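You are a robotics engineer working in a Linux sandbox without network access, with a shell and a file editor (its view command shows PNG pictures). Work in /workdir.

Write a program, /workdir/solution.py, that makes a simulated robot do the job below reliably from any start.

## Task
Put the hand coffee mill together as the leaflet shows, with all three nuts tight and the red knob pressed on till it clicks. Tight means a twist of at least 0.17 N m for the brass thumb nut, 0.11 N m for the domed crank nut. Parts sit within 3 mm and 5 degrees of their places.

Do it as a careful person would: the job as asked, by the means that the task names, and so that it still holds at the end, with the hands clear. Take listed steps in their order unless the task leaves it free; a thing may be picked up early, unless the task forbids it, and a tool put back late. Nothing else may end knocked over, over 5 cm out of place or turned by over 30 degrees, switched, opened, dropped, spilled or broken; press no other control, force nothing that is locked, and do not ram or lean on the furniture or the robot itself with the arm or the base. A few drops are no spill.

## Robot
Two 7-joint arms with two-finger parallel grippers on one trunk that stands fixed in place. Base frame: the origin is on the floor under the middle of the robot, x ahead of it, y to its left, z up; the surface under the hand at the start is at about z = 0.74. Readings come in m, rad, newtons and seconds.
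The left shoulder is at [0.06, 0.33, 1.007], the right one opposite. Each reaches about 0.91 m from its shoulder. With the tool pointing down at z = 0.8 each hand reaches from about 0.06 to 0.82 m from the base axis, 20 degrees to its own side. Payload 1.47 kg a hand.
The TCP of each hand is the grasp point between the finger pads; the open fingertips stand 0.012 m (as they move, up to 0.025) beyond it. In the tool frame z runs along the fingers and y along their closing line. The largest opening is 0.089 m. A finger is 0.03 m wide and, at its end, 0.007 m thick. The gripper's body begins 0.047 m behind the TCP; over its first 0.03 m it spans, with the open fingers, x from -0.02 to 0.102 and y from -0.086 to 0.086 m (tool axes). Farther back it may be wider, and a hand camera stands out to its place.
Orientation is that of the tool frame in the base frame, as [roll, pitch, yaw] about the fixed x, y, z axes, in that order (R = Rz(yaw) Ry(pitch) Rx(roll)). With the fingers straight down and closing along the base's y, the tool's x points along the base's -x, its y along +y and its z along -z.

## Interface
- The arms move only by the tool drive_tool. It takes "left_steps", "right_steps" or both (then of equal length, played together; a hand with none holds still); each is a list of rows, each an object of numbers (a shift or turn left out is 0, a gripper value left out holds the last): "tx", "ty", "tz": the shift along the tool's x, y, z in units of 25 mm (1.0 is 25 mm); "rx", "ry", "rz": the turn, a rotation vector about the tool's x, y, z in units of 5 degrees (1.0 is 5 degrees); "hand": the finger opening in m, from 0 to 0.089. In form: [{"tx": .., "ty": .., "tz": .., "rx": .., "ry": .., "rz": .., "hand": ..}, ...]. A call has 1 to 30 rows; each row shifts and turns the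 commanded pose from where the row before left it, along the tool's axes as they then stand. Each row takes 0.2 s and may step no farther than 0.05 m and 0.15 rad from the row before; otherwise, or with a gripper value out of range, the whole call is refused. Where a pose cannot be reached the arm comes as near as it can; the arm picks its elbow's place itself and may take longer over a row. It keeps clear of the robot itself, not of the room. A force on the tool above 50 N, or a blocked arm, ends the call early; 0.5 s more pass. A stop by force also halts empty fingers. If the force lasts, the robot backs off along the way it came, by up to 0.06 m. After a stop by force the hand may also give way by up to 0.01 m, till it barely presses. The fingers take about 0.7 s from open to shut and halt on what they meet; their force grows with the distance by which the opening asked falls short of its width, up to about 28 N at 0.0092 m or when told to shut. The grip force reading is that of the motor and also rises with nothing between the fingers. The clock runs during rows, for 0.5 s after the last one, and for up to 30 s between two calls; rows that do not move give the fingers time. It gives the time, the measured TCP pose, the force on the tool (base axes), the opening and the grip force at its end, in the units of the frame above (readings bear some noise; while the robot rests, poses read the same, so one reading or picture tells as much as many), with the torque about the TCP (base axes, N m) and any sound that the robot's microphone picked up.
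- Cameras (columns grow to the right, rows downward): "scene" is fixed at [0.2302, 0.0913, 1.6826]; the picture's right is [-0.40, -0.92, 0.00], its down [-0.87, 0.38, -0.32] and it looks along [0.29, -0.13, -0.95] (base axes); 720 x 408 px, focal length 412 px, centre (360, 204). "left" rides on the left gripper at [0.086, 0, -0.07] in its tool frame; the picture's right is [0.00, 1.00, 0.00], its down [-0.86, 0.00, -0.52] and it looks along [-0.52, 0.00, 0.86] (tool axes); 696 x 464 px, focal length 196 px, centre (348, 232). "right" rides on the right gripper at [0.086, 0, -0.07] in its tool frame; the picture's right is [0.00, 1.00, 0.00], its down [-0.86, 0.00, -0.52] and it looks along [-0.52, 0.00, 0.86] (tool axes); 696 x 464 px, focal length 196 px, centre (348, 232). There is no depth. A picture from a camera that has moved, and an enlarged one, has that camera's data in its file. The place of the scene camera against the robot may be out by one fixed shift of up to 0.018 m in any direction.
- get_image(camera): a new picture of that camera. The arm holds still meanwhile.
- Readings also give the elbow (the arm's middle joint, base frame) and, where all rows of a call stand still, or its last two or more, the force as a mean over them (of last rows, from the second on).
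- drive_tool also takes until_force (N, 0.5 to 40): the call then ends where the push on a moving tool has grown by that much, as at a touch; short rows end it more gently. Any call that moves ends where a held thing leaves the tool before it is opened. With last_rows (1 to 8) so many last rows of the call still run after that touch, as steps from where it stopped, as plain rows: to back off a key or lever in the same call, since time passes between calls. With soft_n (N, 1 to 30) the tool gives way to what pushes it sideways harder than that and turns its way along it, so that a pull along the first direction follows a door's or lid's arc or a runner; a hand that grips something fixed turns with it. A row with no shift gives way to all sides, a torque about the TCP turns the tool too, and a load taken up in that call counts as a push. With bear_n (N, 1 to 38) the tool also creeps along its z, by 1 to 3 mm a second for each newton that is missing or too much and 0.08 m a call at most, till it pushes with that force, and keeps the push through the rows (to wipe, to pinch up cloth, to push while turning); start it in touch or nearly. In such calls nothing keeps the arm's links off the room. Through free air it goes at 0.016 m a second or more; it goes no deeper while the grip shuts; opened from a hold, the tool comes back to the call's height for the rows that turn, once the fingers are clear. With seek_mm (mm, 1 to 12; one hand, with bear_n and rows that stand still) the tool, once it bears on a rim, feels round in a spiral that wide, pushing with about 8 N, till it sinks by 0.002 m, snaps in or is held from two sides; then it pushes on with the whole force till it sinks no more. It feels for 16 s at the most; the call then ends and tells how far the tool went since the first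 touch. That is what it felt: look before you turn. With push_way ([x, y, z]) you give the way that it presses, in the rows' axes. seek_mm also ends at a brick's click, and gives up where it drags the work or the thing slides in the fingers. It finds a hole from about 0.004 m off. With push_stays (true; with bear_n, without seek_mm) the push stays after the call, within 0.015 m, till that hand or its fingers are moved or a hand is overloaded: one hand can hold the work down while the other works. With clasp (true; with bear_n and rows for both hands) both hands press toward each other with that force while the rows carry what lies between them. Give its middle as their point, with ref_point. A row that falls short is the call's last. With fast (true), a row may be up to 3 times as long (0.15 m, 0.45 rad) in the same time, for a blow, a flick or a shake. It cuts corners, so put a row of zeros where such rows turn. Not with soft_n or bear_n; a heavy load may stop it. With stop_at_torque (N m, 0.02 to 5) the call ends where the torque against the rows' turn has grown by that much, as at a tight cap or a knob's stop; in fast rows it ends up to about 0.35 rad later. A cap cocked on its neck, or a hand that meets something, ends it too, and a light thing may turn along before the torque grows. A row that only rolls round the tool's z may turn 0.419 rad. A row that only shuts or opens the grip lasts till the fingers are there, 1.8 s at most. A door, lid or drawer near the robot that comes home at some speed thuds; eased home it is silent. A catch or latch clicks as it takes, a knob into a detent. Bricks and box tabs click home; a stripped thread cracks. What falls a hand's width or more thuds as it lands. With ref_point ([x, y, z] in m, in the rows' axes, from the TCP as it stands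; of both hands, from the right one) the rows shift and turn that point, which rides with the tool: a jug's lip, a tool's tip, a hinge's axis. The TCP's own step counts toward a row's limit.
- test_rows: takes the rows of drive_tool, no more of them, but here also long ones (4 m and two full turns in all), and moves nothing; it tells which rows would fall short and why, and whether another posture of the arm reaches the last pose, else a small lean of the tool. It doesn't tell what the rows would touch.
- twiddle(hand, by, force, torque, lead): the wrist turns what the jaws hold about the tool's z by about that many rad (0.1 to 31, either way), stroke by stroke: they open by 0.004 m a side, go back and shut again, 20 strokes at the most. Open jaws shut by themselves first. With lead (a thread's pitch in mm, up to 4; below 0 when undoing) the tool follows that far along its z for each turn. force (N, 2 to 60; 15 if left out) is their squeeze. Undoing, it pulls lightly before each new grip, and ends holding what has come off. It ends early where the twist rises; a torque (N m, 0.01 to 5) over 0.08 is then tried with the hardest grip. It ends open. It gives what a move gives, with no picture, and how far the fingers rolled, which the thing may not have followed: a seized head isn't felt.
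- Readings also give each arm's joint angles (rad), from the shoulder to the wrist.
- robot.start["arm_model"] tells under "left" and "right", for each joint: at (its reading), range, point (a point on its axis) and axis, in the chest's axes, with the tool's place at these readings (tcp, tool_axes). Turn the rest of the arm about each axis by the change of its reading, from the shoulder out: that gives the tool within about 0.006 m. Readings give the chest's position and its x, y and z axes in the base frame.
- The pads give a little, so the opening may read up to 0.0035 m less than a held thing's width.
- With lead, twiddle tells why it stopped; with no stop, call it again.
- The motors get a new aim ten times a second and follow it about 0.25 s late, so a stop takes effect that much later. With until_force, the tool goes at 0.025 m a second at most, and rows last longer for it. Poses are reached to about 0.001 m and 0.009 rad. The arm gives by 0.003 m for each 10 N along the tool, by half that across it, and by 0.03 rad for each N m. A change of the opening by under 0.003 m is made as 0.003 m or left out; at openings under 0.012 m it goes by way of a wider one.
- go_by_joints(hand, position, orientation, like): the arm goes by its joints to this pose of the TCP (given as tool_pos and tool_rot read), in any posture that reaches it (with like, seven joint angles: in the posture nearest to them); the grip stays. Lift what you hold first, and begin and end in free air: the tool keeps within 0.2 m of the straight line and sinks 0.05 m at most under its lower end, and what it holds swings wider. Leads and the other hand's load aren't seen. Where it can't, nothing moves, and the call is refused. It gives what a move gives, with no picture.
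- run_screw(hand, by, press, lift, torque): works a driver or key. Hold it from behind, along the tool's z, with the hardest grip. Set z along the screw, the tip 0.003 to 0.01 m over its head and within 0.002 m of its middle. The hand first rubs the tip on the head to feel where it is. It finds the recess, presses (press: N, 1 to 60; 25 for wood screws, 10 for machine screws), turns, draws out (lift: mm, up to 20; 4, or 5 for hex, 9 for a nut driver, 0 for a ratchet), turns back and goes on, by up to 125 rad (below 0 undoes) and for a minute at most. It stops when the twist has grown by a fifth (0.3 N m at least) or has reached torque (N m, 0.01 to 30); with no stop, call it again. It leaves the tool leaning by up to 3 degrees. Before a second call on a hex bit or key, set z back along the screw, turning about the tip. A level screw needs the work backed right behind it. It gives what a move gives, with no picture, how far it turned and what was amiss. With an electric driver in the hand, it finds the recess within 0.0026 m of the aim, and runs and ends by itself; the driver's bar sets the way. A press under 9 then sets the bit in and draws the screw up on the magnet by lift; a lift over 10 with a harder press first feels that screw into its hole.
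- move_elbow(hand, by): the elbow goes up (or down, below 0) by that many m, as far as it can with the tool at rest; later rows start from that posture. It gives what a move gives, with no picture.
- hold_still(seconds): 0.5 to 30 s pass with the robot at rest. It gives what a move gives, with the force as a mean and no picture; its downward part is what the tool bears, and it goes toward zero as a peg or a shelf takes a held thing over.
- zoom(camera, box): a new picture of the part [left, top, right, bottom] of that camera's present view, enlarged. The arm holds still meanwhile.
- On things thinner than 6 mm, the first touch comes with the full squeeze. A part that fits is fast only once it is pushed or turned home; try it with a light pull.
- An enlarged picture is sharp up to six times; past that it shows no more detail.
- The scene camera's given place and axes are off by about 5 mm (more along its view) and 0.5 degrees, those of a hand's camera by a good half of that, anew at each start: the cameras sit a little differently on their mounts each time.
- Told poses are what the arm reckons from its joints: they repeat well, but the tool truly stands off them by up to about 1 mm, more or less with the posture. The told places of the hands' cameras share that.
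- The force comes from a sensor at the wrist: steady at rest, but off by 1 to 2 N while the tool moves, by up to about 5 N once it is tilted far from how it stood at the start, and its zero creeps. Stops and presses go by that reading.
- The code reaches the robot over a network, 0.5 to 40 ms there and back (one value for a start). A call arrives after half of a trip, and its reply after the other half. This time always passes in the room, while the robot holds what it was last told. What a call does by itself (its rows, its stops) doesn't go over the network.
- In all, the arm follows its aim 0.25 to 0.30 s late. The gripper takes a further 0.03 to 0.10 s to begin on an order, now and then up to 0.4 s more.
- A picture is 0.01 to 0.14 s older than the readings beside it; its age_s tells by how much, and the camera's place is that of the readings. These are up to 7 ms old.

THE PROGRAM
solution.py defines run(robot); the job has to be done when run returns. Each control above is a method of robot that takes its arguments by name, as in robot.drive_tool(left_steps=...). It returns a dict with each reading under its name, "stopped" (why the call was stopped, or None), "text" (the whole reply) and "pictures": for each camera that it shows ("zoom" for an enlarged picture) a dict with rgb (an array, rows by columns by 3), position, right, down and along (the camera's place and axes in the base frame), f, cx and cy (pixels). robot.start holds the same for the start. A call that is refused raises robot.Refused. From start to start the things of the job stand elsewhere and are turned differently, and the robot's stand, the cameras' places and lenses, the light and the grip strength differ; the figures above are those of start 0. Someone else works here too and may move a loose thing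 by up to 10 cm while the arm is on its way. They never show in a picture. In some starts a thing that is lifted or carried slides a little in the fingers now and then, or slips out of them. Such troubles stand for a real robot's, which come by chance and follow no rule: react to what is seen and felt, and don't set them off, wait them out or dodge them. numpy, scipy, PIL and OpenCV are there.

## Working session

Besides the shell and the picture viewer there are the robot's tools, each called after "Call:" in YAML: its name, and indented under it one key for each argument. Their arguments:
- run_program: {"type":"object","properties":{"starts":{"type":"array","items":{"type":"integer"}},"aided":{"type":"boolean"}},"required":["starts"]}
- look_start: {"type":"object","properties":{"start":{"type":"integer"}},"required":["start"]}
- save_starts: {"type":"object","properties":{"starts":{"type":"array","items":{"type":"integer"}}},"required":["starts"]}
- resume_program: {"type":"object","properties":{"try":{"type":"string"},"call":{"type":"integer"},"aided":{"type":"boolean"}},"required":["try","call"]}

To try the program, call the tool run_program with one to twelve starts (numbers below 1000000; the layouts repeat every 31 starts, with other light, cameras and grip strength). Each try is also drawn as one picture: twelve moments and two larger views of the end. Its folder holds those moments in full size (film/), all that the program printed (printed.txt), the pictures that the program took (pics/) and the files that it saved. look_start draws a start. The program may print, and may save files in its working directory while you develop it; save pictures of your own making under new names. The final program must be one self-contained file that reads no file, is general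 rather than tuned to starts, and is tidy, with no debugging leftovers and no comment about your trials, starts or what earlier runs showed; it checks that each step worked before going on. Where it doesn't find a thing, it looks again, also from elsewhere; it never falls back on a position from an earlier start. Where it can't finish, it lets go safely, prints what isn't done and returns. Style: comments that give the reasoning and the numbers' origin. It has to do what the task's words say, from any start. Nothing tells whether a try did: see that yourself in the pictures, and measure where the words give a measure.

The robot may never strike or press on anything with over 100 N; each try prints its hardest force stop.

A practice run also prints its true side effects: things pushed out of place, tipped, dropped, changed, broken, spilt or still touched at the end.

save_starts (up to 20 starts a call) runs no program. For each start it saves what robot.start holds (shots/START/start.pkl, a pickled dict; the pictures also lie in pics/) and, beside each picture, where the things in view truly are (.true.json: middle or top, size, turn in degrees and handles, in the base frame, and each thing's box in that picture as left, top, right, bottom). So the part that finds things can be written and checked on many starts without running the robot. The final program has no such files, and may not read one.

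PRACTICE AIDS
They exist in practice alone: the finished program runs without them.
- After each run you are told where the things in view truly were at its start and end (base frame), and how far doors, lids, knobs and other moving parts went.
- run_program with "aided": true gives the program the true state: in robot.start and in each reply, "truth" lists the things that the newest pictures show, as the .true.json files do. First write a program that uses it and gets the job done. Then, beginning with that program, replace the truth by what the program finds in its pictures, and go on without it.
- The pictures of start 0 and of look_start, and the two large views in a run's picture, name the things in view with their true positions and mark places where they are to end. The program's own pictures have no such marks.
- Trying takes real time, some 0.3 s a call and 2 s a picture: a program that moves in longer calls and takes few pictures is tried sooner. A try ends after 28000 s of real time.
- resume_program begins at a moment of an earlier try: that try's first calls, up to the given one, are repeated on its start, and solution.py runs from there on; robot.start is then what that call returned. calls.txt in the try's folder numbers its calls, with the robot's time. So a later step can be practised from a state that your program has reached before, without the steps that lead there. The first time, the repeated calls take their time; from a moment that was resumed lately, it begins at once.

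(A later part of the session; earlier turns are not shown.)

```bash
cd /workdir && cat dev/p8_job.py
```

```text
# ---------------------------------------------------------------- the job

CRANK_YAW = deg(-90)               # the leaflet shows the crank toward the right
PIN = np.array([CRANK_LENGTH, 0, 10])      # where the knob sits on the crank


class Job(Bench):
    """The steps of the leaflet. Each may be called again after a trouble, and then goes on where it was."""

    def part(self, kind, number=0):
        return [part for part in self.parts if part.kind is kind][number]

    def enter_drawer(self):
        """Leads the drawer into its slot by its front."""
        part, out = self.part(drawer), -self.mill.R[:, 0]
        x, y, z = self.mill.inward(part.pose.outward([TRAY, 0, 0]))
        if x > -HALF_BOX and abs(y) < 6 and abs(z - PLATE) < 6 and not part.lying:      # it was let go in the slot
            return
        for other in self.loose():
            if other is not part and DRAWER_WAY.at(self.mill).distance(other.pose.outward(other.kind.skin)).min() < 0:
                self.set_aside(other)
        # The fingers stay 24 mm clear of the box; 72 mm further out the tray's end is clear of it too.
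        seat = Pose([-HALF_BOX - 24, 0, PLATE + 1.5])
        arm = self.fetch(part, [self.mill @ seat], 72 * out + 5 * UP)
        self.travel(arm, self.mill @ seat @ arm.held.inverse() + 72 * out + 90 * UP)
        view = arm.look(self.mill.outward([-60, 0, 90]), 95)
        self.gauge(arm, view)
        self.locate(view)
        before = self.mill @ seat @ arm.held.inverse() + 72 * out
        arm.move(before + 70 * UP)
        arm.move(before + 8 * UP, step=5, until_force=4)
        arm.move(before - 12 * UP, step=1.5, until_force=2)       # the plate tells the height
        rise = arm.tool.p[2] - before.p[2] + 1.2
        log("plate", rise)  # DEV
        if not arm.stopped or abs(rise) > 8:
            raise Trouble("the drawer did not come down on the plate")
        arm.move(before + rise * UP)
        self.insert(arm, self.mill @ seat + rise * UP, 72 * out, slack=20)
        arm.move(arm.aim - 4 * UP, step=1, until_force=2)
        self.release(arm, 45 * out)

    def push_drawer(self):
        """Pushes the drawer's front, 8 mm thick, against the box, with the fingers astride its knob."""
        part, out, R = self.part(drawer), -self.mill.R[:, 0], attitude(self.mill.yaw, deg(30))
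        corner = R @ [15.5, 0, tip_reach(34) + 1]                 # the fingers' foremost edge
        home = Pose(self.mill.outward([-HALF_BOX - 8, 0, PLATE + 22]) - corner, R)
        gap = -HALF_BOX - self.mill.inward(part.pose.p)[0]
        arm, start, q = self.best([home + (gap + 32) * out], 34, HOVER * UP, part)
        if np.linalg.norm(arm.aim.p - start.p) > 50 or np.abs(arm.aim.R - R).max() > 0.5:
            self.travel(arm, start + HOVER * UP, q)
        arm.grip(34)
        arm.move(start, step=5, until_force=4)
        for force in (2.5, 4.5):
            arm.move(home - 6 * out, step=2, until_force=force)
            front = arm.tool.p + corner
            if (arm.tool.p - home.p) @ out < 1:
                break
        arm.move(arm.aim + 20 * out)
        arm.move(arm.aim + 90 * UP)
        self.locate(arm.look(self.mill.outward([-20, 0, 70]), 85))
        gap = -HALF_BOX - 8 - self.mill.inward(front)[0]
        log("drawer", self.mill.inward(front))  # DEV
        if gap > 1.5:
            part.pose = self.mill @ Pose([-HALF_BOX - gap, 0, PLATE])
            raise Trouble("the drawer is not home")
        self.settle(part, Pose([-HALF_BOX, 0, PLATE]))

    def sits(self, part, seat):
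        """Whether the part is known to be on this seat; one that slips may drop right onto it."""
        gap, folds = (self.mill @ seat).inverse() @ part.pose, part.kind.folds
        if not part.lost and np.linalg.norm(gap.p) < 2.8 and gap.tilt < deg(5) and abs(wrap(gap.yaw, 2 * np.pi / folds)) < deg(8):
            self.settle(part, self.mill.inverse() @ part.pose if folds == 1 else seat)
        return bool(part.seat)

    def put(self, part, seat, depth):
        """Lowers a part onto its seat (in the mill's frame); it meets the mill `depth` above that."""
        if part.seat or self.sits(part, seat):
            return
        kind, rise = part.kind, depth + 9
        arm = self.fetch(part, kind.alike(self.mill @ seat), rise * UP)
        goal, q = self.choose(arm, kind.alike(self.mill @ seat), rise * UP)
        seat, tool = self.mill.inverse() @ goal, goal @ arm.held.inverse()
        # From a little way back, one picture shows both part and seat, so the camera's errors cancel.
        back = level_frame(tool.R[:, 1])[:, 0] * -(kind.width / 2 + 25)
        self.travel(arm, tool + (rise + 8) * UP - back, q)
        view = arm.look((arm.tool @ arm.held).p + back / 2, 55)
        self.gauge(arm, view)
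        view.screens = [solid.at(arm.tool @ arm.held) for solid in kind.hull]
        self.locate(view)
        goal = self.mill @ seat
        arm.move(goal @ arm.held.inverse() + rise * UP)
        try:
            arm.move(goal @ arm.held.inverse() + (depth + 3) * UP, step=4, until_force=5)
            self.insert(arm, goal, rise * UP)
        finally:
            if part.lost:                  # it slipped right above its seat, so the search begins there
                part.pose = goal
        self.release(arm, (rise + 10) * UP)
        view = arm.look(goal.outward(kind.middle), kind.radius + 20)
        pose, support = fit([view], kind.shape, goal, [2, 2, 2, 0, 0, 0.02])
        log("after", kind.name, pose.p - goal.p, "sup %.2f" % support); show("after", view, (kind.shape, pose))  # DEV
        if support < SURE:
            part.pose, part.lost = goal, True
            raise Trouble(f"the {kind.name} is not on its seat")
        self.settle(part, seat)

    def screw(self, part, low, torque, rub):
        """Turns a nut down until its underside is at `low` (mill's frame) and it bears the torque.

        Beside the hopper the wrist can turn only part of a circle. So between gripped strokes, which
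        feel for the torque, the open fingers spin the nut: each in turn rubs along its side,
        with the hand shifted by `rub`.
        """
        kind, seat, seen = part.kind, self.mill.outward(low) + 2 * UP, [part.pose]
        arm, hold, bearings, q = self.stroke(part, seat)
        at = lambda bearing: Pose(seat, yawed(bearing)) @ hold

        def centre(search):
            """Follows the nut, as the mill creeps under the strokes."""
            view = arm.look(seen[-1].outward(kind.middle), 25)
            pose, support = fit([view], kind.shape, seen[-1], [2, 2, 2, 0, 0, 0], search=search)
            log("nut", self.mill.inward(pose.p), "sup %.2f" % support); show("nut", view, (kind.shape, pose))  # DEV
            if support > SURE:
                seen.append(pose)
                seat[:2] = pose.p[:2]

        self.travel(arm, at(bearings[0]) + 25 * UP, q)
        arm.grip(kind.opening)
        centre(4)
        arm.move(at(bearings[0]), step=4, until_force=5)
        ahead, aside = heading(bearings[0]), heading(bearings[0] + np.pi / 2)
        cycle = [(3, 1), (-5, 1), (-13, 1), (-13, 0), (-13, -1), (-5, -1), (3, -1), (11, -1), (11, 0), (11, 1)]
        stops = 0
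        for _ in range(30):
            arm.drive([at(bearing) for bearing in bearings], hand=0, stop_at_torque=torque)
            stops = stops + 1 if "torque grew" in (arm.stopped or "") else 0
            reached = np.argmin([np.linalg.norm(at(bearing).R - arm.aim.R) for bearing in bearings])
            arm.grip(30)
            arm.drive([at(bearing) for bearing in bearings[reached::-1]])
            if stops == 3:                 # the first stop may come from a knock
                break
            centre(0)
            if not stops:
                arm.drive([at(bearings[0]) + 11 * ahead + rub * k * aside for k in (0, 1)])
                arm.drive([at(bearings[0]) + a * ahead + rub * k * aside for a, k in cycle * 3])
                arm.drive([at(bearings[0]) + a * ahead for a in (11, 0)])
        arm.grip(kind.opening)
        arm.move(arm.aim + 40 * UP, step=10)
        # A camera overhead tells a height to about 3 mm; a nut that jams at once stays 6 to 9 mm up.
        if stops < 3 or min(pose.p[2] for pose in seen) > BENCH + low[2] + 4.5:
            raise Trouble(f"the {kind.name} does not get tight")
        self.settle(part, Pose(low))
        self.move_mill(self.mill + (seat - part.pose.p) * [1, 1, 0])

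    def fit_thumb_nut(self, number):
        # The nut rests on the stud's thread 6 mm above the hopper's ear.
        part, low = self.part(thumb_nut, number), STUDS[number] + (LID + EAR - 1) * UP
        self.put(part, Pose(low + 6 * UP), 7)
        self.screw(part, low, 0.24, 4.5)          # 0.17 N m and a margin for the sensor

    def overlook(self, height):
        """Brings a camera above the spindle, as little above `height` as it can."""
        for extra in (0, 50, 100):
            arm = self.vantage(self.mill.outward((height + extra) * UP))
            if arm:
                return arm
        raise Trouble("no camera gets above the spindle")

    def hexagon_yaw(self):
        """How the spindle's hexagon is turned against the mill, as seen from straight above."""
        arm, top = self.overlook(SPINDLE_TIP + 125), self.mill.outward(HEXAGON_TOP * UP)
        view, corners = arm.look(top, 15), [6 * heading(k * np.pi / 3) for k in range(7)]
        poses = [Pose(top, yawed(yaw)) for yaw in deg(np.arange(0, 60, 3))]
        scores, poses = zip(*slide_search(view, [Lines(*zip(corners, corners[1:]))], poses, np.eye(3)[:2], 4)[:-1])
        # The match has a broad peak, so its mean is taken.
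        yaw = np.angle(np.exp([6j * pose.yaw for pose in poses]) @ np.square(scores - np.min(scores))) / 6
        log("hexagon", np.degrees(yaw), poses[0].p - top, np.array(scores)[::3]); show("hex", view, ([Lines(*zip(corners, corners[1:]))], Pose(poses[0].p, yawed(yaw))))  # DEV
        return yaw - self.mill.yaw

    def fit_crank(self):
        # It goes on a little short of its place; turning the domed nut takes it on to there.
        yaw = CRANK_YAW + deg(8) + (self.hexagon_yaw() - CRANK_YAW - deg(8)) % deg(60)
        self.put(self.part(crank), Pose([0, 0, CRANK_SEAT], yawed(yaw)), 25)

    def crank_yaw(self):
        """Measures the mill and which way its crank points."""
        arm, part = self.overlook(380), self.part(crank)
        view = arm.look(self.mill.outward(150 * UP), 105)
        self.locate(view)
        shape = CRANK_ARM
        if self.part(knob).seat:
            shape = shape + [Moved(piece, Pose(PIN)) for piece in KNOB]
        poses = [self.mill @ Pose([0, 0, CRANK_SEAT], yawed(yaw)) for yaw in deg(np.arange(0, 360, 2))]
        pose, support = fit([view], shape, slide_search(view, shape, poses, np.eye(3)[:2], 2)[0][1], [1, 1, 0, 0, 0, 0.03])
        log("crank at", np.degrees(pose.yaw - self.mill.yaw), self.mill.inward(pose.p), "sup %.2f" % support); show("crank", view, (shape, pose))  # DEV
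        if support < SURE:
            raise Trouble("the crank is not to be seen")
        self.settle(part, self.mill.inverse() @ pose)
        if self.part(knob).seat:
            self.settle(self.part(knob), part.seat @ Pose(PIN))
        return part.seat.yaw

    def block_crank(self):
        """Sets the shut fingers of one hand where the crank's end is to stop, so that the spindle cannot turn."""
        place = self.mill @ Pose([0, 0, CRANK_SEAT], yawed(CRANK_YAW))
        point, way = place.outward([CRANK_LENGTH, -9.55, 3.5]), -70 * place.R[:, 1]
        poses = [Pose(point - 26 * R[:, 2], R) for R in
                 (attitude(self.mill.yaw + deg(bearing), deg(lean)) for lean in (80, 70) for bearing in (10, 0, 20))]
        arm, pose, q = self.best(poses, 0, way, self.part(crank), arms=self.arms[1:], extra=0.5 * np.arange(6))
        self.travel(arm, pose + way, q)
        arm.grip(0)
        arm.move(pose, step=4, until_force=4)
        self.helper, self.busy = arm, None

    def free_crank(self):
        if self.busy:
            self.park(self.busy)
        arm, self.busy, self.helper = self.helper, self.helper, None
        arm.move(arm.aim - 70 * arm.aim.R[:, 2] * [1, 1, 0], step=10)

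    def fit_domed_nut(self):
        part, low = self.part(domed_nut), (CRANK_SEAT + 10.5) * UP
        self.put(part, Pose(low + 9 * UP), 6)
        self.block_crank()
        self.screw(part, low, 0.18, 7)            # 0.11 N m and a margin; the spindle has play
        self.settle(self.part(crank), Pose([0, 0, CRANK_SEAT], yawed(CRANK_YAW)))
        self.free_crank()

    def place_knob(self):
        """Sets the knob on the crank's pin, where it rests about 3 mm above its seat."""
        part, lever = self.part(knob), self.part(crank)
        self.crank_yaw()
        if not part.lost and np.linalg.norm(part.pose.p - lever.pose.outward(PIN)) < 6:      # it slipped onto the pin
            return self.settle(part, lever.seat @ Pose(PIN))
        goals = knob.alike(lever.pose @ Pose(PIN))
        arm = self.fetch(part, goals, 35 * UP)
        goal, q = self.choose(arm, goals, 35 * UP)
        self.travel(arm, goal @ arm.held.inverse() + 35 * UP, q)
        view = arm.look(goal.p + 35 * UP, 45)
        self.gauge(arm, view)
        view.screens = [solid.at(arm.tool @ arm.held) for solid in knob.hull]
        pose, support = fit([view], CRANK_ARM, lever.pose, [2, 2, 0, 0, 0, 0], search=3)
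        log("pin", pose.p - lever.pose.p, "sup %.2f" % support); show("pin", view, (CRANK_ARM, pose))  # DEV
        if support > SURE:                 # the fingers may hide the pin; then the look from above serves
            goal = goal + (pose.p - lever.pose.p)
        arm.move(goal @ arm.held.inverse() + 30 * UP)
        try:
            arm.move(goal @ arm.held.inverse() + 20 * UP, step=4, until_force=4)
            self.insert(arm, goal, 35 * UP, slack=5)
        finally:
            if part.lost:
                part.pose = goal
        self.release(arm, 50 * UP)
        self.settle(part, self.mill.inverse() @ goal)

    def press_knob(self):
        """The knob slides in the grip before it clicks, so the shut fingers press on its top."""
        part = self.part(knob)
        if not part.seat:
            self.place_knob()
        poses = [Pose(part.pose.p + (38 + 26) * UP, attitude(bearing, 0)) for bearing in deg(np.arange(-90, 91, 15))]
        arm, tool, q = self.best(poses, 0, 40 * UP, part)
        self.travel(arm, tool + 40 * UP, q)
        arm.grip(WIDE_OPEN)
        view = arm.look(part.middle, 30)
        pose, support = fit([view], KNOB, Pose(part.pose.p + 3 * UP), [3, 3, 1, 0.03, 0.03, 0], search=6)
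        log("knob", pose.p - part.pose.p, "sup %.2f colour %.2f" % (support, likeness(view, knob, pose))); show("knob", view, (KNOB, pose))  # DEV
        if support < SURE or likeness(view, knob, pose) < 0.1:
            part.seat, part.lost = None, True
            raise Trouble("the knob is not on its pin")
        tool = tool + (pose.outward(38 * UP) - tool.p) * [1, 1, 0]
        arm.grip(0)
        arm.move(tool + 40 * UP)
        arm.move(tool + 8 * UP, step=5, until_force=4)
        arm.move(tool - 8 * UP, step=2, until_force=3)
        for force in (8, 12, 15, 18, 21, 24, 27, 30):             # no harder than it takes, as the mill could tip
            arm.drive([arm.aim] * 8, bear_n=force)
            clicked = "heard: snap" in arm.text
            if clicked:
                break
        arm.move(arm.aim + 40 * UP, step=4)
        if not clicked:
            raise Trouble("the knob did not click")

    def set_crank(self):
        """Turns the crank by its knob to where the leaflet shows it."""
        part = self.part(knob)
        for _ in range(4):
            turn = wrap(CRANK_YAW - self.crank_yaw())
            if abs(turn) < deg(2):
                return
            holds = [pose @ knob.hold(0, deg(30)) + 10 * UP for pose in knob.alike(part.pose)]
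            arm, tool, q = self.best(holds, knob.opening, 40 * UP, part)
            self.travel(arm, tool + 40 * UP, q)
            arm.grip(knob.opening)
            arm.move(tool, step=4, until_force=4)
            arm.grip(0)
            arm.move(tool.turned(np.clip(turn, -0.3, 0.3) * UP, self.mill.p), step=2, until_force=4)
            arm.grip(knob.opening)
            arm.move(arm.aim + 40 * UP, step=10)
        raise Trouble("the crank does not stay at its place")

    def clear_hands(self):
        """Lifts the working hand off the work, takes the helping hand away and puts down what is held."""
        arm = self.busy
        if arm:
            if not arm.load and 4 < arm.width < 80:
                arm.grip(arm.width + 6)
            if arm.tool.p[2] < BENCH + 270:
                arm.move(arm.aim + HOVER * UP, step=5, until_force=10)
        if self.helper:
            self.free_crank()
        if arm and arm.load:
            self.set_down(arm, self.spots(arm.load))

    def recover(self):
        """After a trouble, finds the mill and all lost parts anew."""
        self.clear_hands()
        if self.parts:
            self.find_mill(self.busy or self.arms[1])
            self.search_all()

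    def steps(self):
        put = lambda kind, z, depth, yaw=0: lambda: self.put(self.part(kind), Pose([0, 0, z], yawed(yaw)), depth)
        return [("find the mill and its parts", self.survey),
                ("lead the drawer into its slot", self.enter_drawer),
                ("push the drawer home", self.push_drawer),
                ("put the ring burr in", put(ring, LID - POCKET_DEPTH, 13)),
                ("stand the spindle in", put(spindle, SPINDLE_FOOT, 41)),
                ("put the hopper on", put(hopper, LID, 99, deg(-45))),
                ("tighten the first thumb nut", lambda: self.fit_thumb_nut(0)),
                ("tighten the second thumb nut", lambda: self.fit_thumb_nut(1)),
                ("put the bush on", put(bush, 126, 58)),
                ("put the cover on", put(cover, 135, 49)),
                ("put the collar on", put(collar, 149, 35)),
                ("put the crank on", self.fit_crank),
                ("tighten the domed nut", self.fit_domed_nut),
                ("press the knob on", self.press_knob),
                ("turn the crank to its place", self.set_crank)]


def run(robot):
    job = Job(robot)
    job, first = begin(robot)  # DEV
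    steps = job.steps()
    steps = steps[first:]  # DEV
    troubles = 0
    while steps and troubles < 5:
        name, step = steps[0]
        try:
            if troubles:
                job.recover()
            save(job, len(job.steps()) - len(steps))  # DEV
            step()
            steps, troubles = steps[1:], 0
        except (Trouble, robot.Refused) as trouble:
            print(f"{name}: {trouble}")
            log("TROUBLE", name, trouble)  # DEV
            troubles += 1
    try:
        if steps:
            job.clear_hands()
        if job.busy:
            job.park(job.busy)
    except (Trouble, robot.Refused) as trouble:
        print(f"clearing the hands: {trouble}")
    print("not done: " + "; ".join(name for name, _ in steps) if steps else "the mill is put together")
```

```bash
cd /workdir && cat dev/dbg.py dev/truth.py dev/off.py dev/ed.py dev/lg.sh dev/g1.py; sed -n 225,250p dev/old/v039/p1_arm.py; cat dev/x5.py
```

```text
# ---------------------------------------------------------------- development only
import pickle, time, os
np.set_printoptions(suppress=True, precision=2, linewidth=170)
_LOG = None
_N = [0]
def log(*a):
    global _LOG
    if _LOG is None: _LOG = open('log.txt', 'w')
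    print(*a, file=_LOG, flush=True)
def overlay(view, items, gain=1.4):
    im = cv2.convertScaleAbs(view.rgb[..., ::-1], alpha=gain)
    for k, (shape, pose) in enumerate(items):
        for u in view.project(edges_in(view, shape, pose)[0]):
            cv2.circle(im, (int(u[0] * 16), int(u[1] * 16)), 14, ((0, 255, 0), (255, 0, 255), (255, 255, 0))[k % 3], -1, cv2.LINE_AA, 4)
    return im
def show(tag, view, *items):
    _N[0] += 1
    os.makedirs('ov', exist_ok=True)
    cv2.imwrite(f'ov/{_N[0]:03d}_{tag}.jpg', overlay(view, items), [1, 90])
    d = {k: v for k, v in view.__dict__.items() if k not in ('log', 'tool', 'eye', 'screens')}; d['screens_'] = [(x.half, x.pose.p, x.pose.R, x.rounded) for x in view.screens]
    pickle.dump((d, (view.tool.p, view.tool.R), (view.eye.p, view.eye.R), [(p.p, p.R) for s, p in items]), open(f'ov/{_N[0]:03d}_{tag}.pkl', 'wb'))
def load_view(f):
    d, tool, eye, poses = pickle.load(open(f, 'rb'))
    v = View.__new__(View); v.__dict__.update(d); v.tool = Pose(*tool); v.eye = Pose(*eye); v.screens = [Solid(-h, h, r, Pose(p, R)) for h, p, R, r in d.get('screens_', [])]
    v.log = cv2.GaussianBlur(np.log(v.rgb.astype(np.float32) + 12), (0, 0), 0.9)
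    return v, [Pose(*p) for p in poses]
class Spy:
    """counts calls and logs the replies"""
    def __init__(s, robot, n=0): s.r = robot; s.start = s.start0 = robot.start; s.Refused = robot.Refused; s.n = n; s.t0 = time.time(); s.clock = 0; s.seen = []
    def __getattr__(s, name):
        f = getattr(s.r, name)
        def call(**kw):
            r = f(**kw); s.n += 1; s.last = r
            side = kw.get('hand') or ('left' if 'left_steps' in kw else 'right')
            if 'clock' in r and name not in ('zoom', 'get_image', 'test_rows'):
                s.clock = r['clock']
                extra = [l for l in r['text'].split('\n') if not l.startswith(('left_', 'right_', 'clock', 'chest', 'left joints', 'right joints'))]
                opts = {k: (v if isinstance(v, bool) else np.round(v, 2).tolist()) for k, v in kw.items() if not k.endswith('steps') and k not in ('position', 'orientation', 'like', 'hand')}
                rows = kw.get(side + '_steps', [])
                log(f"   #{s.n} t{r['clock']} {side[0]} {name[:5]} {len(rows)} {opts or ''} p{np.array(r[side + '_tool_pos']) * 1000} F{r[side + '_contact_force']} M{r[side + '_moment']} w{r[side + '_width'] * 1000:.1f}", *[e[:int(os.environ.get('W', 400))].replace('the force on the tool changed by as much as was asked; the commanded pose now lies on the row\'s line, as far along as the tool got', 'TOUCH') for e in extra])
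            for t in r.get('truth') or []:
                if t['name'] in NAMES or t['name'] == 'coffee mill box':
                    c = np.array(t['centre']) * 1000; old = [o for o in s.seen if o[0] == t['name']]
                    o = min(old, key=lambda o: np.linalg.norm(o[1] - c), default=None)
                    if o is None or np.linalg.norm(o[1] - c) > 1.8 or (t['name'] in ('crank arm', 'coffee mill box') and abs(o[2] - t['yaw']) > 1.5):
                        if o is not None and (np.linalg.norm(o[1] - c) < 20 or t['name'] != 'brass thumb nut'): s.seen = [x for x in s.seen if x is not o]
                        s.seen.append((t['name'], c, t['yaw'])); log('   T', t['name'], c, t['yaw'], np.array(t.get('size', [0])) * 1000)
            return r
        return call


NAMES = {'grounds drawer': drawer, 'ring burr': ring, 'burr spindle': spindle, 'bean hopper': hopper, 'white bearing bush': bush, 'wooden hopper cover': cover,
         'brass spacer collar': collar, 'crank arm': crank, 'brass thumb nut': thumb_nut, 'domed crank nut': domed_nut, 'red crank knob': knob}
KINDS = {k.name: k for k in NAMES.values()}
def true_part(t):
    k = NAMES[t['name']]; c = np.array(t['centre']) * 1000; yaw = deg(t['yaw'])
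    if k is drawer: yaw += np.pi / 2; return Part(k, Pose([*(c - 30.5 * heading(yaw))[:2], BENCH], yawed(yaw)))
    if k is crank: return Part(k, Pose([*(c - 38.55 * heading(yaw))[:2], BENCH], yawed(yaw)))
    if k is hopper: yaw += np.pi / 4
    if k is knob: return Part(k, Pose(c + 19 * heading(yaw), yawed(yaw) @ spin([0, -np.pi / 2, 0])))
    return Part(k, Pose([c[0], c[1], BENCH + 12 * (k is spindle)], yawed(yaw)))
def from_truth(job, things):
    job.parts = [true_part(t) for t in things if t['name'] in NAMES]
    b = [t for t in things if t['name'] == 'coffee mill box'][0]
    job.mill = Pose([b['centre'][0] * 1000 + 10, b['centre'][1] * 1000, BENCH])
KINDS[rest.name] = rest
def save(job, step):
    P = lambda p: p and (p.p, p.R)
    ix = lambda a: a and job.arms.index(a)
    d = dict(n=job.robot.n, step=step, start={k: v for k, v in job.robot.start0.items() if k != 'pictures'}, mill=P(job.mill), room=P(job.room),
             parts=[(p.kind.name, P(p.pose), P(p.seat), p.lost) for p in job.parts], busy=ix(job.busy), helper=ix(job.helper),
             arms=[(P(a.camera), a.load and job.parts.index(a.load), P(a.held), P(a.aim), a.wood) for a in job.arms])
    pickle.dump(d, open(f'state_{job.robot.n}.pkl', 'wb')); log('==', job.steps()[step][0], 'call', job.robot.n, 'clock', job.robot.clock, 'real %.0f cpu %.0f' % (time.time() - job.robot.t0, time.process_time()))
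    if LAST is not None and step > LAST: raise SystemExit
def restore(cls, robot, f, now=None):
    d = pickle.load(open(f, 'rb')); P = lambda p: p and Pose(*p)
    spy = Spy(robot, d['n']); now = robot.start; spy.start = spy.start0 = d['start']
    job = cls(spy); job.mill = P(d['mill']); job.room = P(d['room'])
    for name, pose, fitted, lost in d['parts']:
        job.parts.append(Part(KINDS[name], P(pose), lost)); job.parts[-1].seat = P(fitted)
    job.helper = None if d.get('helper') is None else job.arms[d['helper']]
    job.busy = None if d['busy'] is None else job.arms[d['busy']]
    for a, (cam, load, held, aim, wood) in zip(job.arms, d['arms']):
        a.camera = P(cam); a.load = None if load is None else job.parts[load]; a.held = P(held); a.read(now); a.aim = P(aim); a.wood = wood
    return job, d['step']
RESUME = LAST = None
def begin(robot):
    if RESUME:
        import glob
        # several states may be given: the one whose arms stand as the robot's do is taken
        here = np.r_[robot.start['left_tool_pos'], robot.start['right_tool_pos']] * 1000
        fs = [f for r in RESUME.split() for f in glob.glob('/workdir/runs/' + r)]
        f = min(fs, key=lambda f: np.abs(np.concatenate([a[3][0] for a in pickle.load(open(f, 'rb'))['arms']]) - here).sum())
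        return restore(Job, robot, f)
    return Job(Spy(robot)), 0
import sys,glob,json
sys.path.insert(0,'/workdir/dev')
exec(''.join(open(f).read() for f in sorted(glob.glob('/workdir/dev/p[1-9]_*.py'))+['/workdir/dev/dbg.py','/workdir/dev/truth.py']))
import lay
log=print
class Fake:
    def __init__(s,n): s.start=pickle.load(open(f'/workdir/shots/{n}/start.pkl','rb'))
def rim(view, pose, r, z, at=(0,0), reach=1.2, quiet=False, arc=None):
    """circle fit in the plane z of the part frame"""
    c=np.array([at[0],at[1],z],float); a=np.linspace(0,2*np.pi,120,endpoint=False)
    for rc in np.geomspace(reach,0.25,8):
        d=np.c_[np.cos(a),np.sin(a),0*a]; P=pose.outward(c+r*d); T=np.c_[-np.sin(a),np.cos(a),0*a]@pose.R.T
        ok=view.shows(P); sc=view.f/view.eye.inward(P)[:,2].mean()
        uv,n=view.normals(P,T); off,st=view.nearest_edges(uv,n,max(rc*sc,1.5))
        J=np.array([((view.project(P+1e-3*m)-uv)*n).sum(1)*1e3/sc for m in (pose.R[:,0],pose.R[:,1],d@pose.R.T)]).T
        x=robust_step(J,off/sc,ok*(st>0.015)*1.0,rc/2.5,np.zeros(3),[5,5,5]); c[:2]+=x[:2]; r+=x[2]
    e=pose.inward(view.eye.p)-c
    if not quiet: print(f'  z{z} r {r:.2f} centre {c[:2]} eye {e} inl {np.mean(ok*(st>0.015)*(abs(off/sc)<.12)):.2f}')
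    return c,r,e
def V(run,n): return load_view(glob.glob(f'/workdir/runs/{run}_*/ov/{n:03d}_*.pkl')[0] if isinstance(run,str) else glob.glob(f'/workdir/runs/{run:03d}_*/ov/{n:03d}_*.pkl')[0])
def crop(view,c,half,size=400,items=(),gain=1.4):
    u=view.project(np.array(c,float)); sc=view.f/view.eye.inward(np.array(c,float))[2]; k=size/(2*half*sc)
    M=np.array([[k,0,size/2-k*u[0]],[0,k,size/2-k*u[1]]]); im=cv2.warpAffine(cv2.convertScaleAbs(view.rgb[...,::-1],alpha=gain),M,(size,size),flags=cv2.INTER_CUBIC)
    for j,(sh,p) in enumerate(items):
        for w in view.project(edges_in(view,sh,p)[0]):
            w=M@[*w,1]; cv2.circle(im,(int(w[0]*16),int(w[1]*16)),16,((0,255,0),(255,0,255))[j%2],-1,cv2.LINE_AA,4)
    return im
def sheet(ims,cols,f='/tmp/m1.png'):
    ims=ims+[ims[0]*0]*(-len(ims)%cols); cv2.imwrite(f,np.vstack([np.hstack(ims[i:i+cols]) for i in range(0,len(ims),cols)]))
def tri(views, pose, r, z, at=(0,0), reach=1.0):
    A=[];b=[];R=[]
    for v in views:
        c,rr,e=rim(v,pose,r,z,at,reach,True); d=unit(e); M=np.eye(3)-np.outer(d,d); A.append(M); b.append(M@c); R.append((rr,e[2]))
    x=np.linalg.lstsq(np.vstack(A),np.concatenate(b),rcond=None)[0]
    print('  tri',x,'r',np.array([rr*(1-(x[2]-z)/h) for rr,h in R]),'res',np.array([np.linalg.norm(M@x-y) for M,y in zip(A,b)])); return x
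def V2(run,n):
    """start-0 view of the old runs with the parallax-corrected camera"""
    v,P=V(run,n); T=pickle.load(open('/workdir/dev/camtruth.pkl','rb'))
    side='left' if v.tool.inward(v.eye.p)[0]<85 else 'right'
    old=v.eye; v.eye=v.tool@Pose(*T[0,side])
    return v,[Pose(p.p+(lambda q:(lambda d:v.eye.p+d*(q[2]-v.eye.p[2])/d[2]-q)(v.eye.R@old.inward(q)))(p.p+20*UP),p.R) for p in P]
def edit(f, *pairs):
    f='/workdir/dev/'+f; s=open(f).read()
    for a,b in pairs:
        if isinstance(a,tuple):
            assert s.count(a[0])==1,(f,a,s.count(a[0])); i=s.index(a[0]); j=s.index(a[1],i) if a[1] else len(s); s=s[:i]+b+s[j:]
        else:
            assert s.count(a)==1,(f,a,s.count(a)); s=s.replace(a,b)
    open(f,'w').write(s)
#!/bin/bash
# lg.sh run_start 'from-regex' lines [v] : log excerpt; v keeps the calls
f=/workdir/runs/$1/log.txt
awk -v p="$2" '$0 ~ p {f=1} f' $f | if [ -z "$4" ]; then grep -v "^   #"; else cat; fi | head -n $3 | sed -E 's/ +/ /g; s/\[ /[/g; s/ \]/]/g; s/np.float64//g' | cut -c1-${W:-150}
exec(open('/workdir/dev/off.py').read())
import re
def nums(s): return np.array([float(x) for x in s.split()])
def gauges(run):
    out=[]
    for d in sorted(glob.glob(f'/workdir/runs/{run}_start*')):
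        pics=sorted(glob.glob(d+'/ov/*_held.pkl')); k=0; T={}; nth=0
        for l in open(d+'/log.txt'):
            m=re.match(r'\s+T (.*?) \[(.*?)\] (\S+)',l)
            if m: T[m[1]]=(nums(m[2]),float(m[3]))
            if l.startswith('look'): nth=0
            m=re.match(r'gauge (.*?) \[(.*?)\] \[(.*?)\] sup \[(.*?)\]',l)
            if m:
                kind=KINDS[m[1]]; name=[n for n,v in NAMES.items() if v is kind][0]
                out.append(dict(f=pics[k],kind=kind,d=nums(m[2]),r=nums(m[3]),sup=nums(m[4]),slid='SLID' in l,truth=T.get(name),nth=nth,start=d[-2:])); k+=1; nth+=1
    return out
def load(g):
    v,(pose,)=load_view(g['f']); v.screens=[]; fr=level_frame(v.tool.R[:,1])
    guess=Pose(pose.p-fr@g['d'],spin(-fr@g['r']/1000)@pose.R)
    return v,pose,guess,fr
if __name__=='__main__':
    ims=[]
    for g in gauges('041'):
        if g['slid']:
            v,pose,guess,fr=load(g); k=g['kind']
            c=lambda p:p.outward(k.middle)
            print(g['start'],g['f'][-12:],k.name,g['nth'],g['sup'],'guess-T',(c(guess)-g['truth'][0])@fr,'pose-T',(c(pose)-g['truth'][0])@fr)
            im=crop(v,c(pose),k.radius*0.9+6,400,[(k.shape,pose),(k.shape,guess)]); cv2.putText(im,g['start']+' '+k.name,(5,20),0,0.6,(0,255,255),2); ims.append(im)
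    sheet(ims,4)
        poses = [between(self.aim, goal, k / n) for k in range(1, n + 1)]
        for i in range(0, n, 30):
            self.drive(poses[i:i + 30], **options)
            if self.stopped:
                break

    def swing(self, goal, q):
        angles = Rotation.from_matrix(goal.R).as_euler("xyz")
        self.read(self.robot.go_by_joints(hand=self.side, position=(goal.p / 1000).tolist(),
                                          orientation=angles.tolist(), like=list(map(float, q))))
        self.aim, self.idle_force = self.tool if self.stopped else goal, self.force
        self.check_load()

    def grip(self, width):
        self.drive([self.aim], hand=width)

    def picture(self, box):
        return View(self.robot.zoom(camera=self.side, box=box)["pictures"]["zoom"], self)

    def look(self, centre, radius):
        """An enlarged picture that holds a ball of this radius round `centre`."""
        x, y, z = (self.tool @ self.camera).inward(np.asarray(centre, float))
        half = int(np.clip(196 * radius * (x * x + y * y + z * z) / max(z, 20) ** 3, 39, 232))
        u = int(np.clip(348 + 196 * x / z, 1.5 * half, 696 - 1.5 * half))
        v = int(np.clip(232 + 196 * y / z, half, 464 - half))
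        return self.picture([max(0, u - 3 * half // 2), v - half, min(696, u + 3 * half // 2), v + half])
def run(robot):
    r = Spy(robot); arms = [Arm(r, s, robot.start) for s in ('left', 'right')]
    def go(arm, P, q=None):
        q = arm.postures([P])[0][0] if q is None else np.array(q)
        try:
            arm.read(r.go_by_joints(hand=arm.side, position=(P.p / 1000).tolist(), orientation=Rotation.from_matrix(P.R).as_euler('xyz').tolist(), like=list(map(float, q))))
            arm.aim = P
            log('go', P.p, 'asked', q, 'got', arm.q, 'BAD' * int(np.abs(q - arm.q)[[1, 3, 5]].max() > 0.15))
        except robot.Refused as e: log('refused', P.p, q, e)
    def rows(arm, P):
        q = arm.postures([P])[0][0]
        try: arm.swing(P, q)
        except Trouble as t: log(t)
        el = lambda q: arm.forward(np.array([q]))[2][0, 3]
        log('rows asked', q, 'got', arm.q, 'elbow', el(arm.q) - el(q))
        arm.read(r.move_elbow(hand=arm.side, by=0.2))
        log('   elbow up', arm.q, el(arm.q) - el(q), 'tool', arm.tool.p - P.p, arm.stopped)
    left, arm = arms
    go(left, Pose([310, 400, 1070], attitude(0, deg(15))))
    A = Pose([460, -40, 1080], attitude(0, deg(30)))
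    for x, y, b in ((660, -120, 10), (560, -100, 0), (700, -100, 40)):
        for lean in (55, 65, 75, 85, 95):
            go(arm, A); log('lean', lean); go(arm, Pose([x, y, 1130], attitude(deg(b), deg(lean))))
    go(arm, A)
    rng = np.random.default_rng(1)
    for k in range(10):
        P = Pose([rng.uniform(500, 680), rng.uniform(-250, 50), rng.uniform(1040, 1100)], attitude(rng.uniform(-1.2, 1.2), deg(rng.uniform(30, 95))))
        q, m = arm.postures([P])
        if m[0] > 0.03: rows(arm, P)
```

```bash
cd /workdir && for s in 31 32 33 36 38 40 41 46; do echo "-- $s"; grep -h "^insert" runs/041_start$s/log.txt | sed -E 's/ +/ /g; s/\[ /[/g; s/ \]/]/g' | awk '{ if ($0 ~ / 0 \[/ && prev != "" ) {print prev; prev=""} ; prev = prev (prev==""?"":" | ") $0 } END {print prev}' | sed -E 's/ \| insert [a-z ]+/ | /g; s/insert //; s/short //g' | grep "|" | cut -c1-420; done
```

```text
-- 31
ring burr 0 [0. 0. 0.] 10.4 [-0.8 0. 0.7] | 1 [0. 0. 0.] 9.2 [-0.7 0.5 -0.2] | 2 [0. 0.8 0.] -0.5 [-0.6 -0.2 3.8]
spindle 0 [0. 0. 0.] 46.1 [0. -0.2 2.6] | 1 [0. 0. 0.] 45.8 [0. 0.2 1.8] | 2 [0. 0.8 0.] 46.2 [0.1 0.1 2.] | 3 [-0.69 0.4 0.] 46.0 [-0.6 -0.1 2.1] | 4 [-0.69 -0.4 0.] 46.0 [0. 0.6 1.8] | 5 [-0. -0.8 0.] 45.9 [-0.6 -0.1 2.] | 6 [0.69 -0.4 0.] 46.0 [-0.5 -0.1 2.] | 7 [0.69 0.4 0.] 46.1 [-0.1 0. 2.] | 8 [0. 1.7 0.] 46.3 [-0.2 -0.1 2.1] | 9 [-1.2 1.2 0.] 6.3 [0.1 -1. 2.] | 1 [0. 0. 0.] 6.0 [0.5 -0.2 1.8] | 2 [0. 0.8 0.] 
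thumb nut 0 [0. 0. 0.] 4.3 [-0.2 -0.2 0.9] | 1 [0. 0. 0.] 4.1 [0.1 -0.2 0.5] | 2 [0. 0.8 0.] 3.5 [0.2 0.3 0.5] | 3 [-0.69 0.4 0.] -0.4 [0.1 -0.4 0.8]
-- 32
drawer 0 [0. 0. 0.] 62.9 [-0.7 -0.1 0.1] | 1 [0. 0. 0.] 62.7 [-1. -0.2 0.3] | 2 [-0. 0.8 0.] 62.5 [-0.8 -0.2 0.3] | 3 [-0. 0.4 0.69] 62.2 [-1. -0.1 -0.2] | 4 [0. -0.4 0.69] 62.0 [-0.8 -0.1 -0.2] | 5 [0. -0.8 -0.] 62.0 [-0.8 0.1 0.] | 6 [0. -0.4 -0.69] 61.6 [-1.1 -0.2 0.4] | 7 [-0. 0.4 -0.69] 61.5 [-0.3 0. 0.3] | 8 [-0. 1.7 0.] 60.9 [-1.2 -0.1 0.4] | 9 [-0. 1.2 1.2] 61.1 [-1. -0.1 -0.1] | 10 [0. 0. 1.7] 61.1 [-0.7 0.1
ring burr 0 [0. 0. 0.] 8.7 [0. -0.4 -0.4] | 1 [0. 0. 0.] 9.3 [-0.3 -0.4 0.3] | 2 [0. 0.8 0.] 9.2 [-0.2 -1. 0.2] | 3 [-0.69 0.4 0.] 7.9 [0.3 -2.5 1.] | 4 [-0.69 -0.4 0.] 7.0 [-0.7 -1.3 -0.5] | 5 [-0. -0.8 0.] 7.2 [-0.5 -0.6 -0.3] | 6 [0.69 -0.4 0.] 8.3 [-0.5 -0.8 0.2] | 7 [0.69 0.4 0.] 8.5 [-0.5 -1.1 0.6] | 8 [0. 1.7 0.] 11.6 [0.8 -1.1 0.6] | 9 [-1.2 1.2 0.] 5.8 [0.2 -2.1 -0.7] | 10 [-1.7 0. 0.] 7.9 [1.4 -2.3 -1.3] | 
spindle 0 [0. 0. 0.] 2.2 [0.3 -0.3 1.1] | 1 [0. 0. 0.] 2.0 [0. -0.3 2.2]
-- 33
drawer 0 [0. 0. 0.] 30.2 [0.7 -0.1 -2.3] | 1 [0. 0. 0.] 23.6 [2.1 -1.8 -3.2] | 1 [0. 0. 0.] 22.6 [1. -0.9 -3.2] | 2 [-0. 0.8 -0.] 23.1 [0.2 -1.2 -3.3] | 3 [-0. 0.4 0.69] 23.1 [-0.1 -1.2 -3.6] | 4 [0. -0.4 0.69] 22.8 [0.5 -0.7 -3.9] | 5 [0. -0.8 0.] 22.4 [0.3 -0.3 -3.9] | 6 [0. -0.4 -0.69] 22.5 [0.2 0. -1.5] | 7 [-0. 0.4 -0.69] 21.9 [2.7 -1.2 -2.8] | 8 [-0.01 1.7 -0.] 23.2 [-0.5 -0.4 -2.8] | 9 [-0.01 1.2 1.2] 23.3 [-0
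ring burr 0 [0. 0. 0.] 9.5 [-1.1 0.2 0.1] | 1 [0. 0. 0.] 8.8 [-0.3 -0.1 -0.3] | 2 [0. 0.8 0.] 10.0 [-1. -0.9 0.3] | 3 [-0.69 0.4 0.] 8.7 [-0.6 0. -0.3] | 4 [-0.69 -0.4 0.] 8.4 [-0.2 -0.1 -0.6] | 5 [-0. -0.8 0.] 8.2 [0. 0.1 -0.3] | 6 [0.69 -0.4 0.] 9.5 [-0.9 0.1 0.1] | 7 [0.69 0.4 0.] 10.0 [-0.5 0. 0.6] | 8 [0. 1.7 0.] 11.0 [-0.6 -0.1 0.7] | 9 [-1.2 1.2 0.] 8.9 [-0.2 -1.7 -0.6] | 10 [-1.7 0. 0.] -0.6 [1.4 0.1 1.2]
hopper 0 [0. 0. 0.] 17.5 [0. -0.2 0.5] | 1 [0. 0. 0.] 16.7 [0.5 -0.2 0.5] | 2 [0. 0.8 0.] 15.1 [2.9 -0.5 -0.5] | 3 [-0.69 0.4 0.] 14.1 [1.7 -0.1 -1.3] | 1 [0. 0. 0.] 17.6 [0.2 -0.5 1.9] | 2 [0. 0.8 0.] 16.3 [3.1 -0.2 0.7] | 3 [-0.69 0.4 0.] 16.1 [2.7 -0.9 1.6] | 4 [-0.69 -0.4 0.] 0.3 [2.2 -0.6 0.3]
thumb nut 0 [0. 0. 0.] 4.0 [0. 0.3 0.8] | 1 [0. 0. 0.] 4.2 [0.3 -0.2 0.1] | 2 [0. 0.8 0.] -0.6 [0.4 -0.4 0.9]
thumb nut 0 [0. 0. 0.] 4.4 [-0.6 0.2 0.4] | 1 [0. 0. 0.] 3.9 [-0.3 0.1 -0.1] | 2 [0. 0.8 0.] 3.7 [-0.2 0. 0.1] | 3 [-0.69 0.4 0.] -0.3 [0.1 -0.3 0.7]
-- 36
ring burr 0 [0. 0. 0.] 9.1 [-0.7 -0.3 -0.3] | 1 [0. 0. 0.] 9.0 [-1.1 0. -0.6] | 2 [0. 0.8 0.] 11.0 [-0.5 -0.1 1.1] | 3 [-0.69 0.4 0.] -0.9 [0.2 -0.2 1.1]
-- 38
drawer 0 [0. 0. 0.] 26.5 [-0.1 -0.1 -1.2] | 1 [0. 0. 0.] 23.6 [0.5 0.2 -1.] | 2 [-0. 0.8 0.] 22.8 [1.1 0.2 -2.2] | 1 [0. 0. 0.] 22.2 [1.9 0.4 -2.8] | 2 [-0. 0.8 0.] 22.4 [1.5 -0.5 -2.2] | 3 [-0. 0.4 0.69] 23.8 [0.2 -0.4 -2.8] | 4 [0. -0.4 0.69] 23.5 [0.3 0.4 -3.4] | 5 [0. -0.8 -0.] 22.1 [2.5 1. -3.7] | 6 [0. -0.4 -0.69] 20.5 [0.3 0.3 -2.7] | 7 [-0. 0.4 -0.69] 19.3 [2.2 -0.1 -3.1]
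spindle 0 [0. 0. 0.] 7.8 [-0.3 0. 0.6] | 1 [0. 0. 0.] 1.0 [0.6 0.3 2.2]
hopper 0 [0. 0. 0.] 18.0 [-0.4 0.2 1.] | 1 [0. 0. 0.] 18.1 [0.3 0.9 1.6] | 2 [0. 0.8 0.] 18.1 [0.1 0.6 1.7] | 3 [-0.69 0.4 0.] 18.0 [0.1 0.5 1.9] | 4 [-0.69 -0.4 0.] 17.1 [0.3 0.3 0.7] | 5 [-0. -0.8 0.] 12.9 [3. 0.4 0.6] | 1 [0. 0. 0.] 13.1 [1.4 0.1 2.1] | 2 [0. 0.8 0.] 13.0 [4.1 0. 0.9] | 3 [-0.69 0.4 0.] 13.3 [3.9 -0.4 1.5] | 4 [-0.69 -0.4 0.] 13.6 [4.2 -0.4 0.7] | 5 [-0. -0.8 0.] 13.6 [1.6 -0.5 2.4] | 6 [0.69 -0.4
hopper 0 [0. 0. 0.] 18.0 [0.5 -0.2 0.8] | 1 [0. 0. 0.] 0.1 [0.2 0. 1.7]
thumb nut 0 [0. 0. 0.] 3.9 [-0.3 0.1 0.7] | 1 [0. 0. 0.] -0.7 [0.6 0.8 1.1]
-- 40
spindle 0 [0. 0. 0.] 4.9 [-0.1 0.3 0.] | 1 [0. 0. 0.] -1.0 [0.3 0.4 0.7]
hopper 0 [0. 0. 0.] 18.1 [0.4 0.5 0.7] | 1 [0. 0. 0.] 0.1 [0.6 0.3 2.3]
thumb nut 0 [0. 0. 0.] 4.0 [-0.7 -0.1 0.8] | 1 [0. 0. 0.] 3.7 [-0.3 0. 0.6] | 2 [0. 0.8 0.] 3.8 [-0.2 -0.5 0.7] | 3 [-0.69 0.4 0.] -0.8 [0.2 0.3 0.9]
-- 41
-- 46
ring burr 0 [0. 0. 0.] 9.0 [0. -0.6 0.5] | 1 [0. 0. 0.] 8.3 [-0.2 -0.4 0.5] | 2 [0. 0.8 0.] 8.3 [-0.2 -0.6 1.3] | 3 [-0.69 0.4 0.] 8.5 [0.5 -1.2 1.5] | 4 [-0.69 -0.4 0.] 6.0 [-0.6 -0.2 -0.2] | 5 [-0. -0.8 0.] 7.9 [-0.7 -0.4 1.] | 6 [0.69 -0.4 0.] 8.9 [-0.3 -0.1 1.5] | 7 [0.69 0.4 0.] 8.7 [-0.3 -0.2 1.8] | 8 [0. 1.7 0.] 9.5 [-0.1 -0.6 1.6] | 9 [-1.2 1.2 0.] 10.4 [0.3 -0.1 1.8] | 10 [-1.7 0. 0.] 7.1 [0. -0.4 0.] | 11 [
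thumb nut 0 [0. 0. 0.] 4.0 [-0.5 -1.1 -0.4] | 1 [0. 0. 0.] 4.5 [0.1 -0.1 0.2] | 2 [0. 0.8 0.] 4.9 [0.1 -0.7 0.5] | 3 [-0.69 0.4 0.] 0.6 [0.9 -2.2 1.1]
crank 0 [0. 0. 0.] 4.1 [-0.5 0.4 0.6] | 1 [0. 0. 0.] -1.1 [-0.3 0. 1.5]
```

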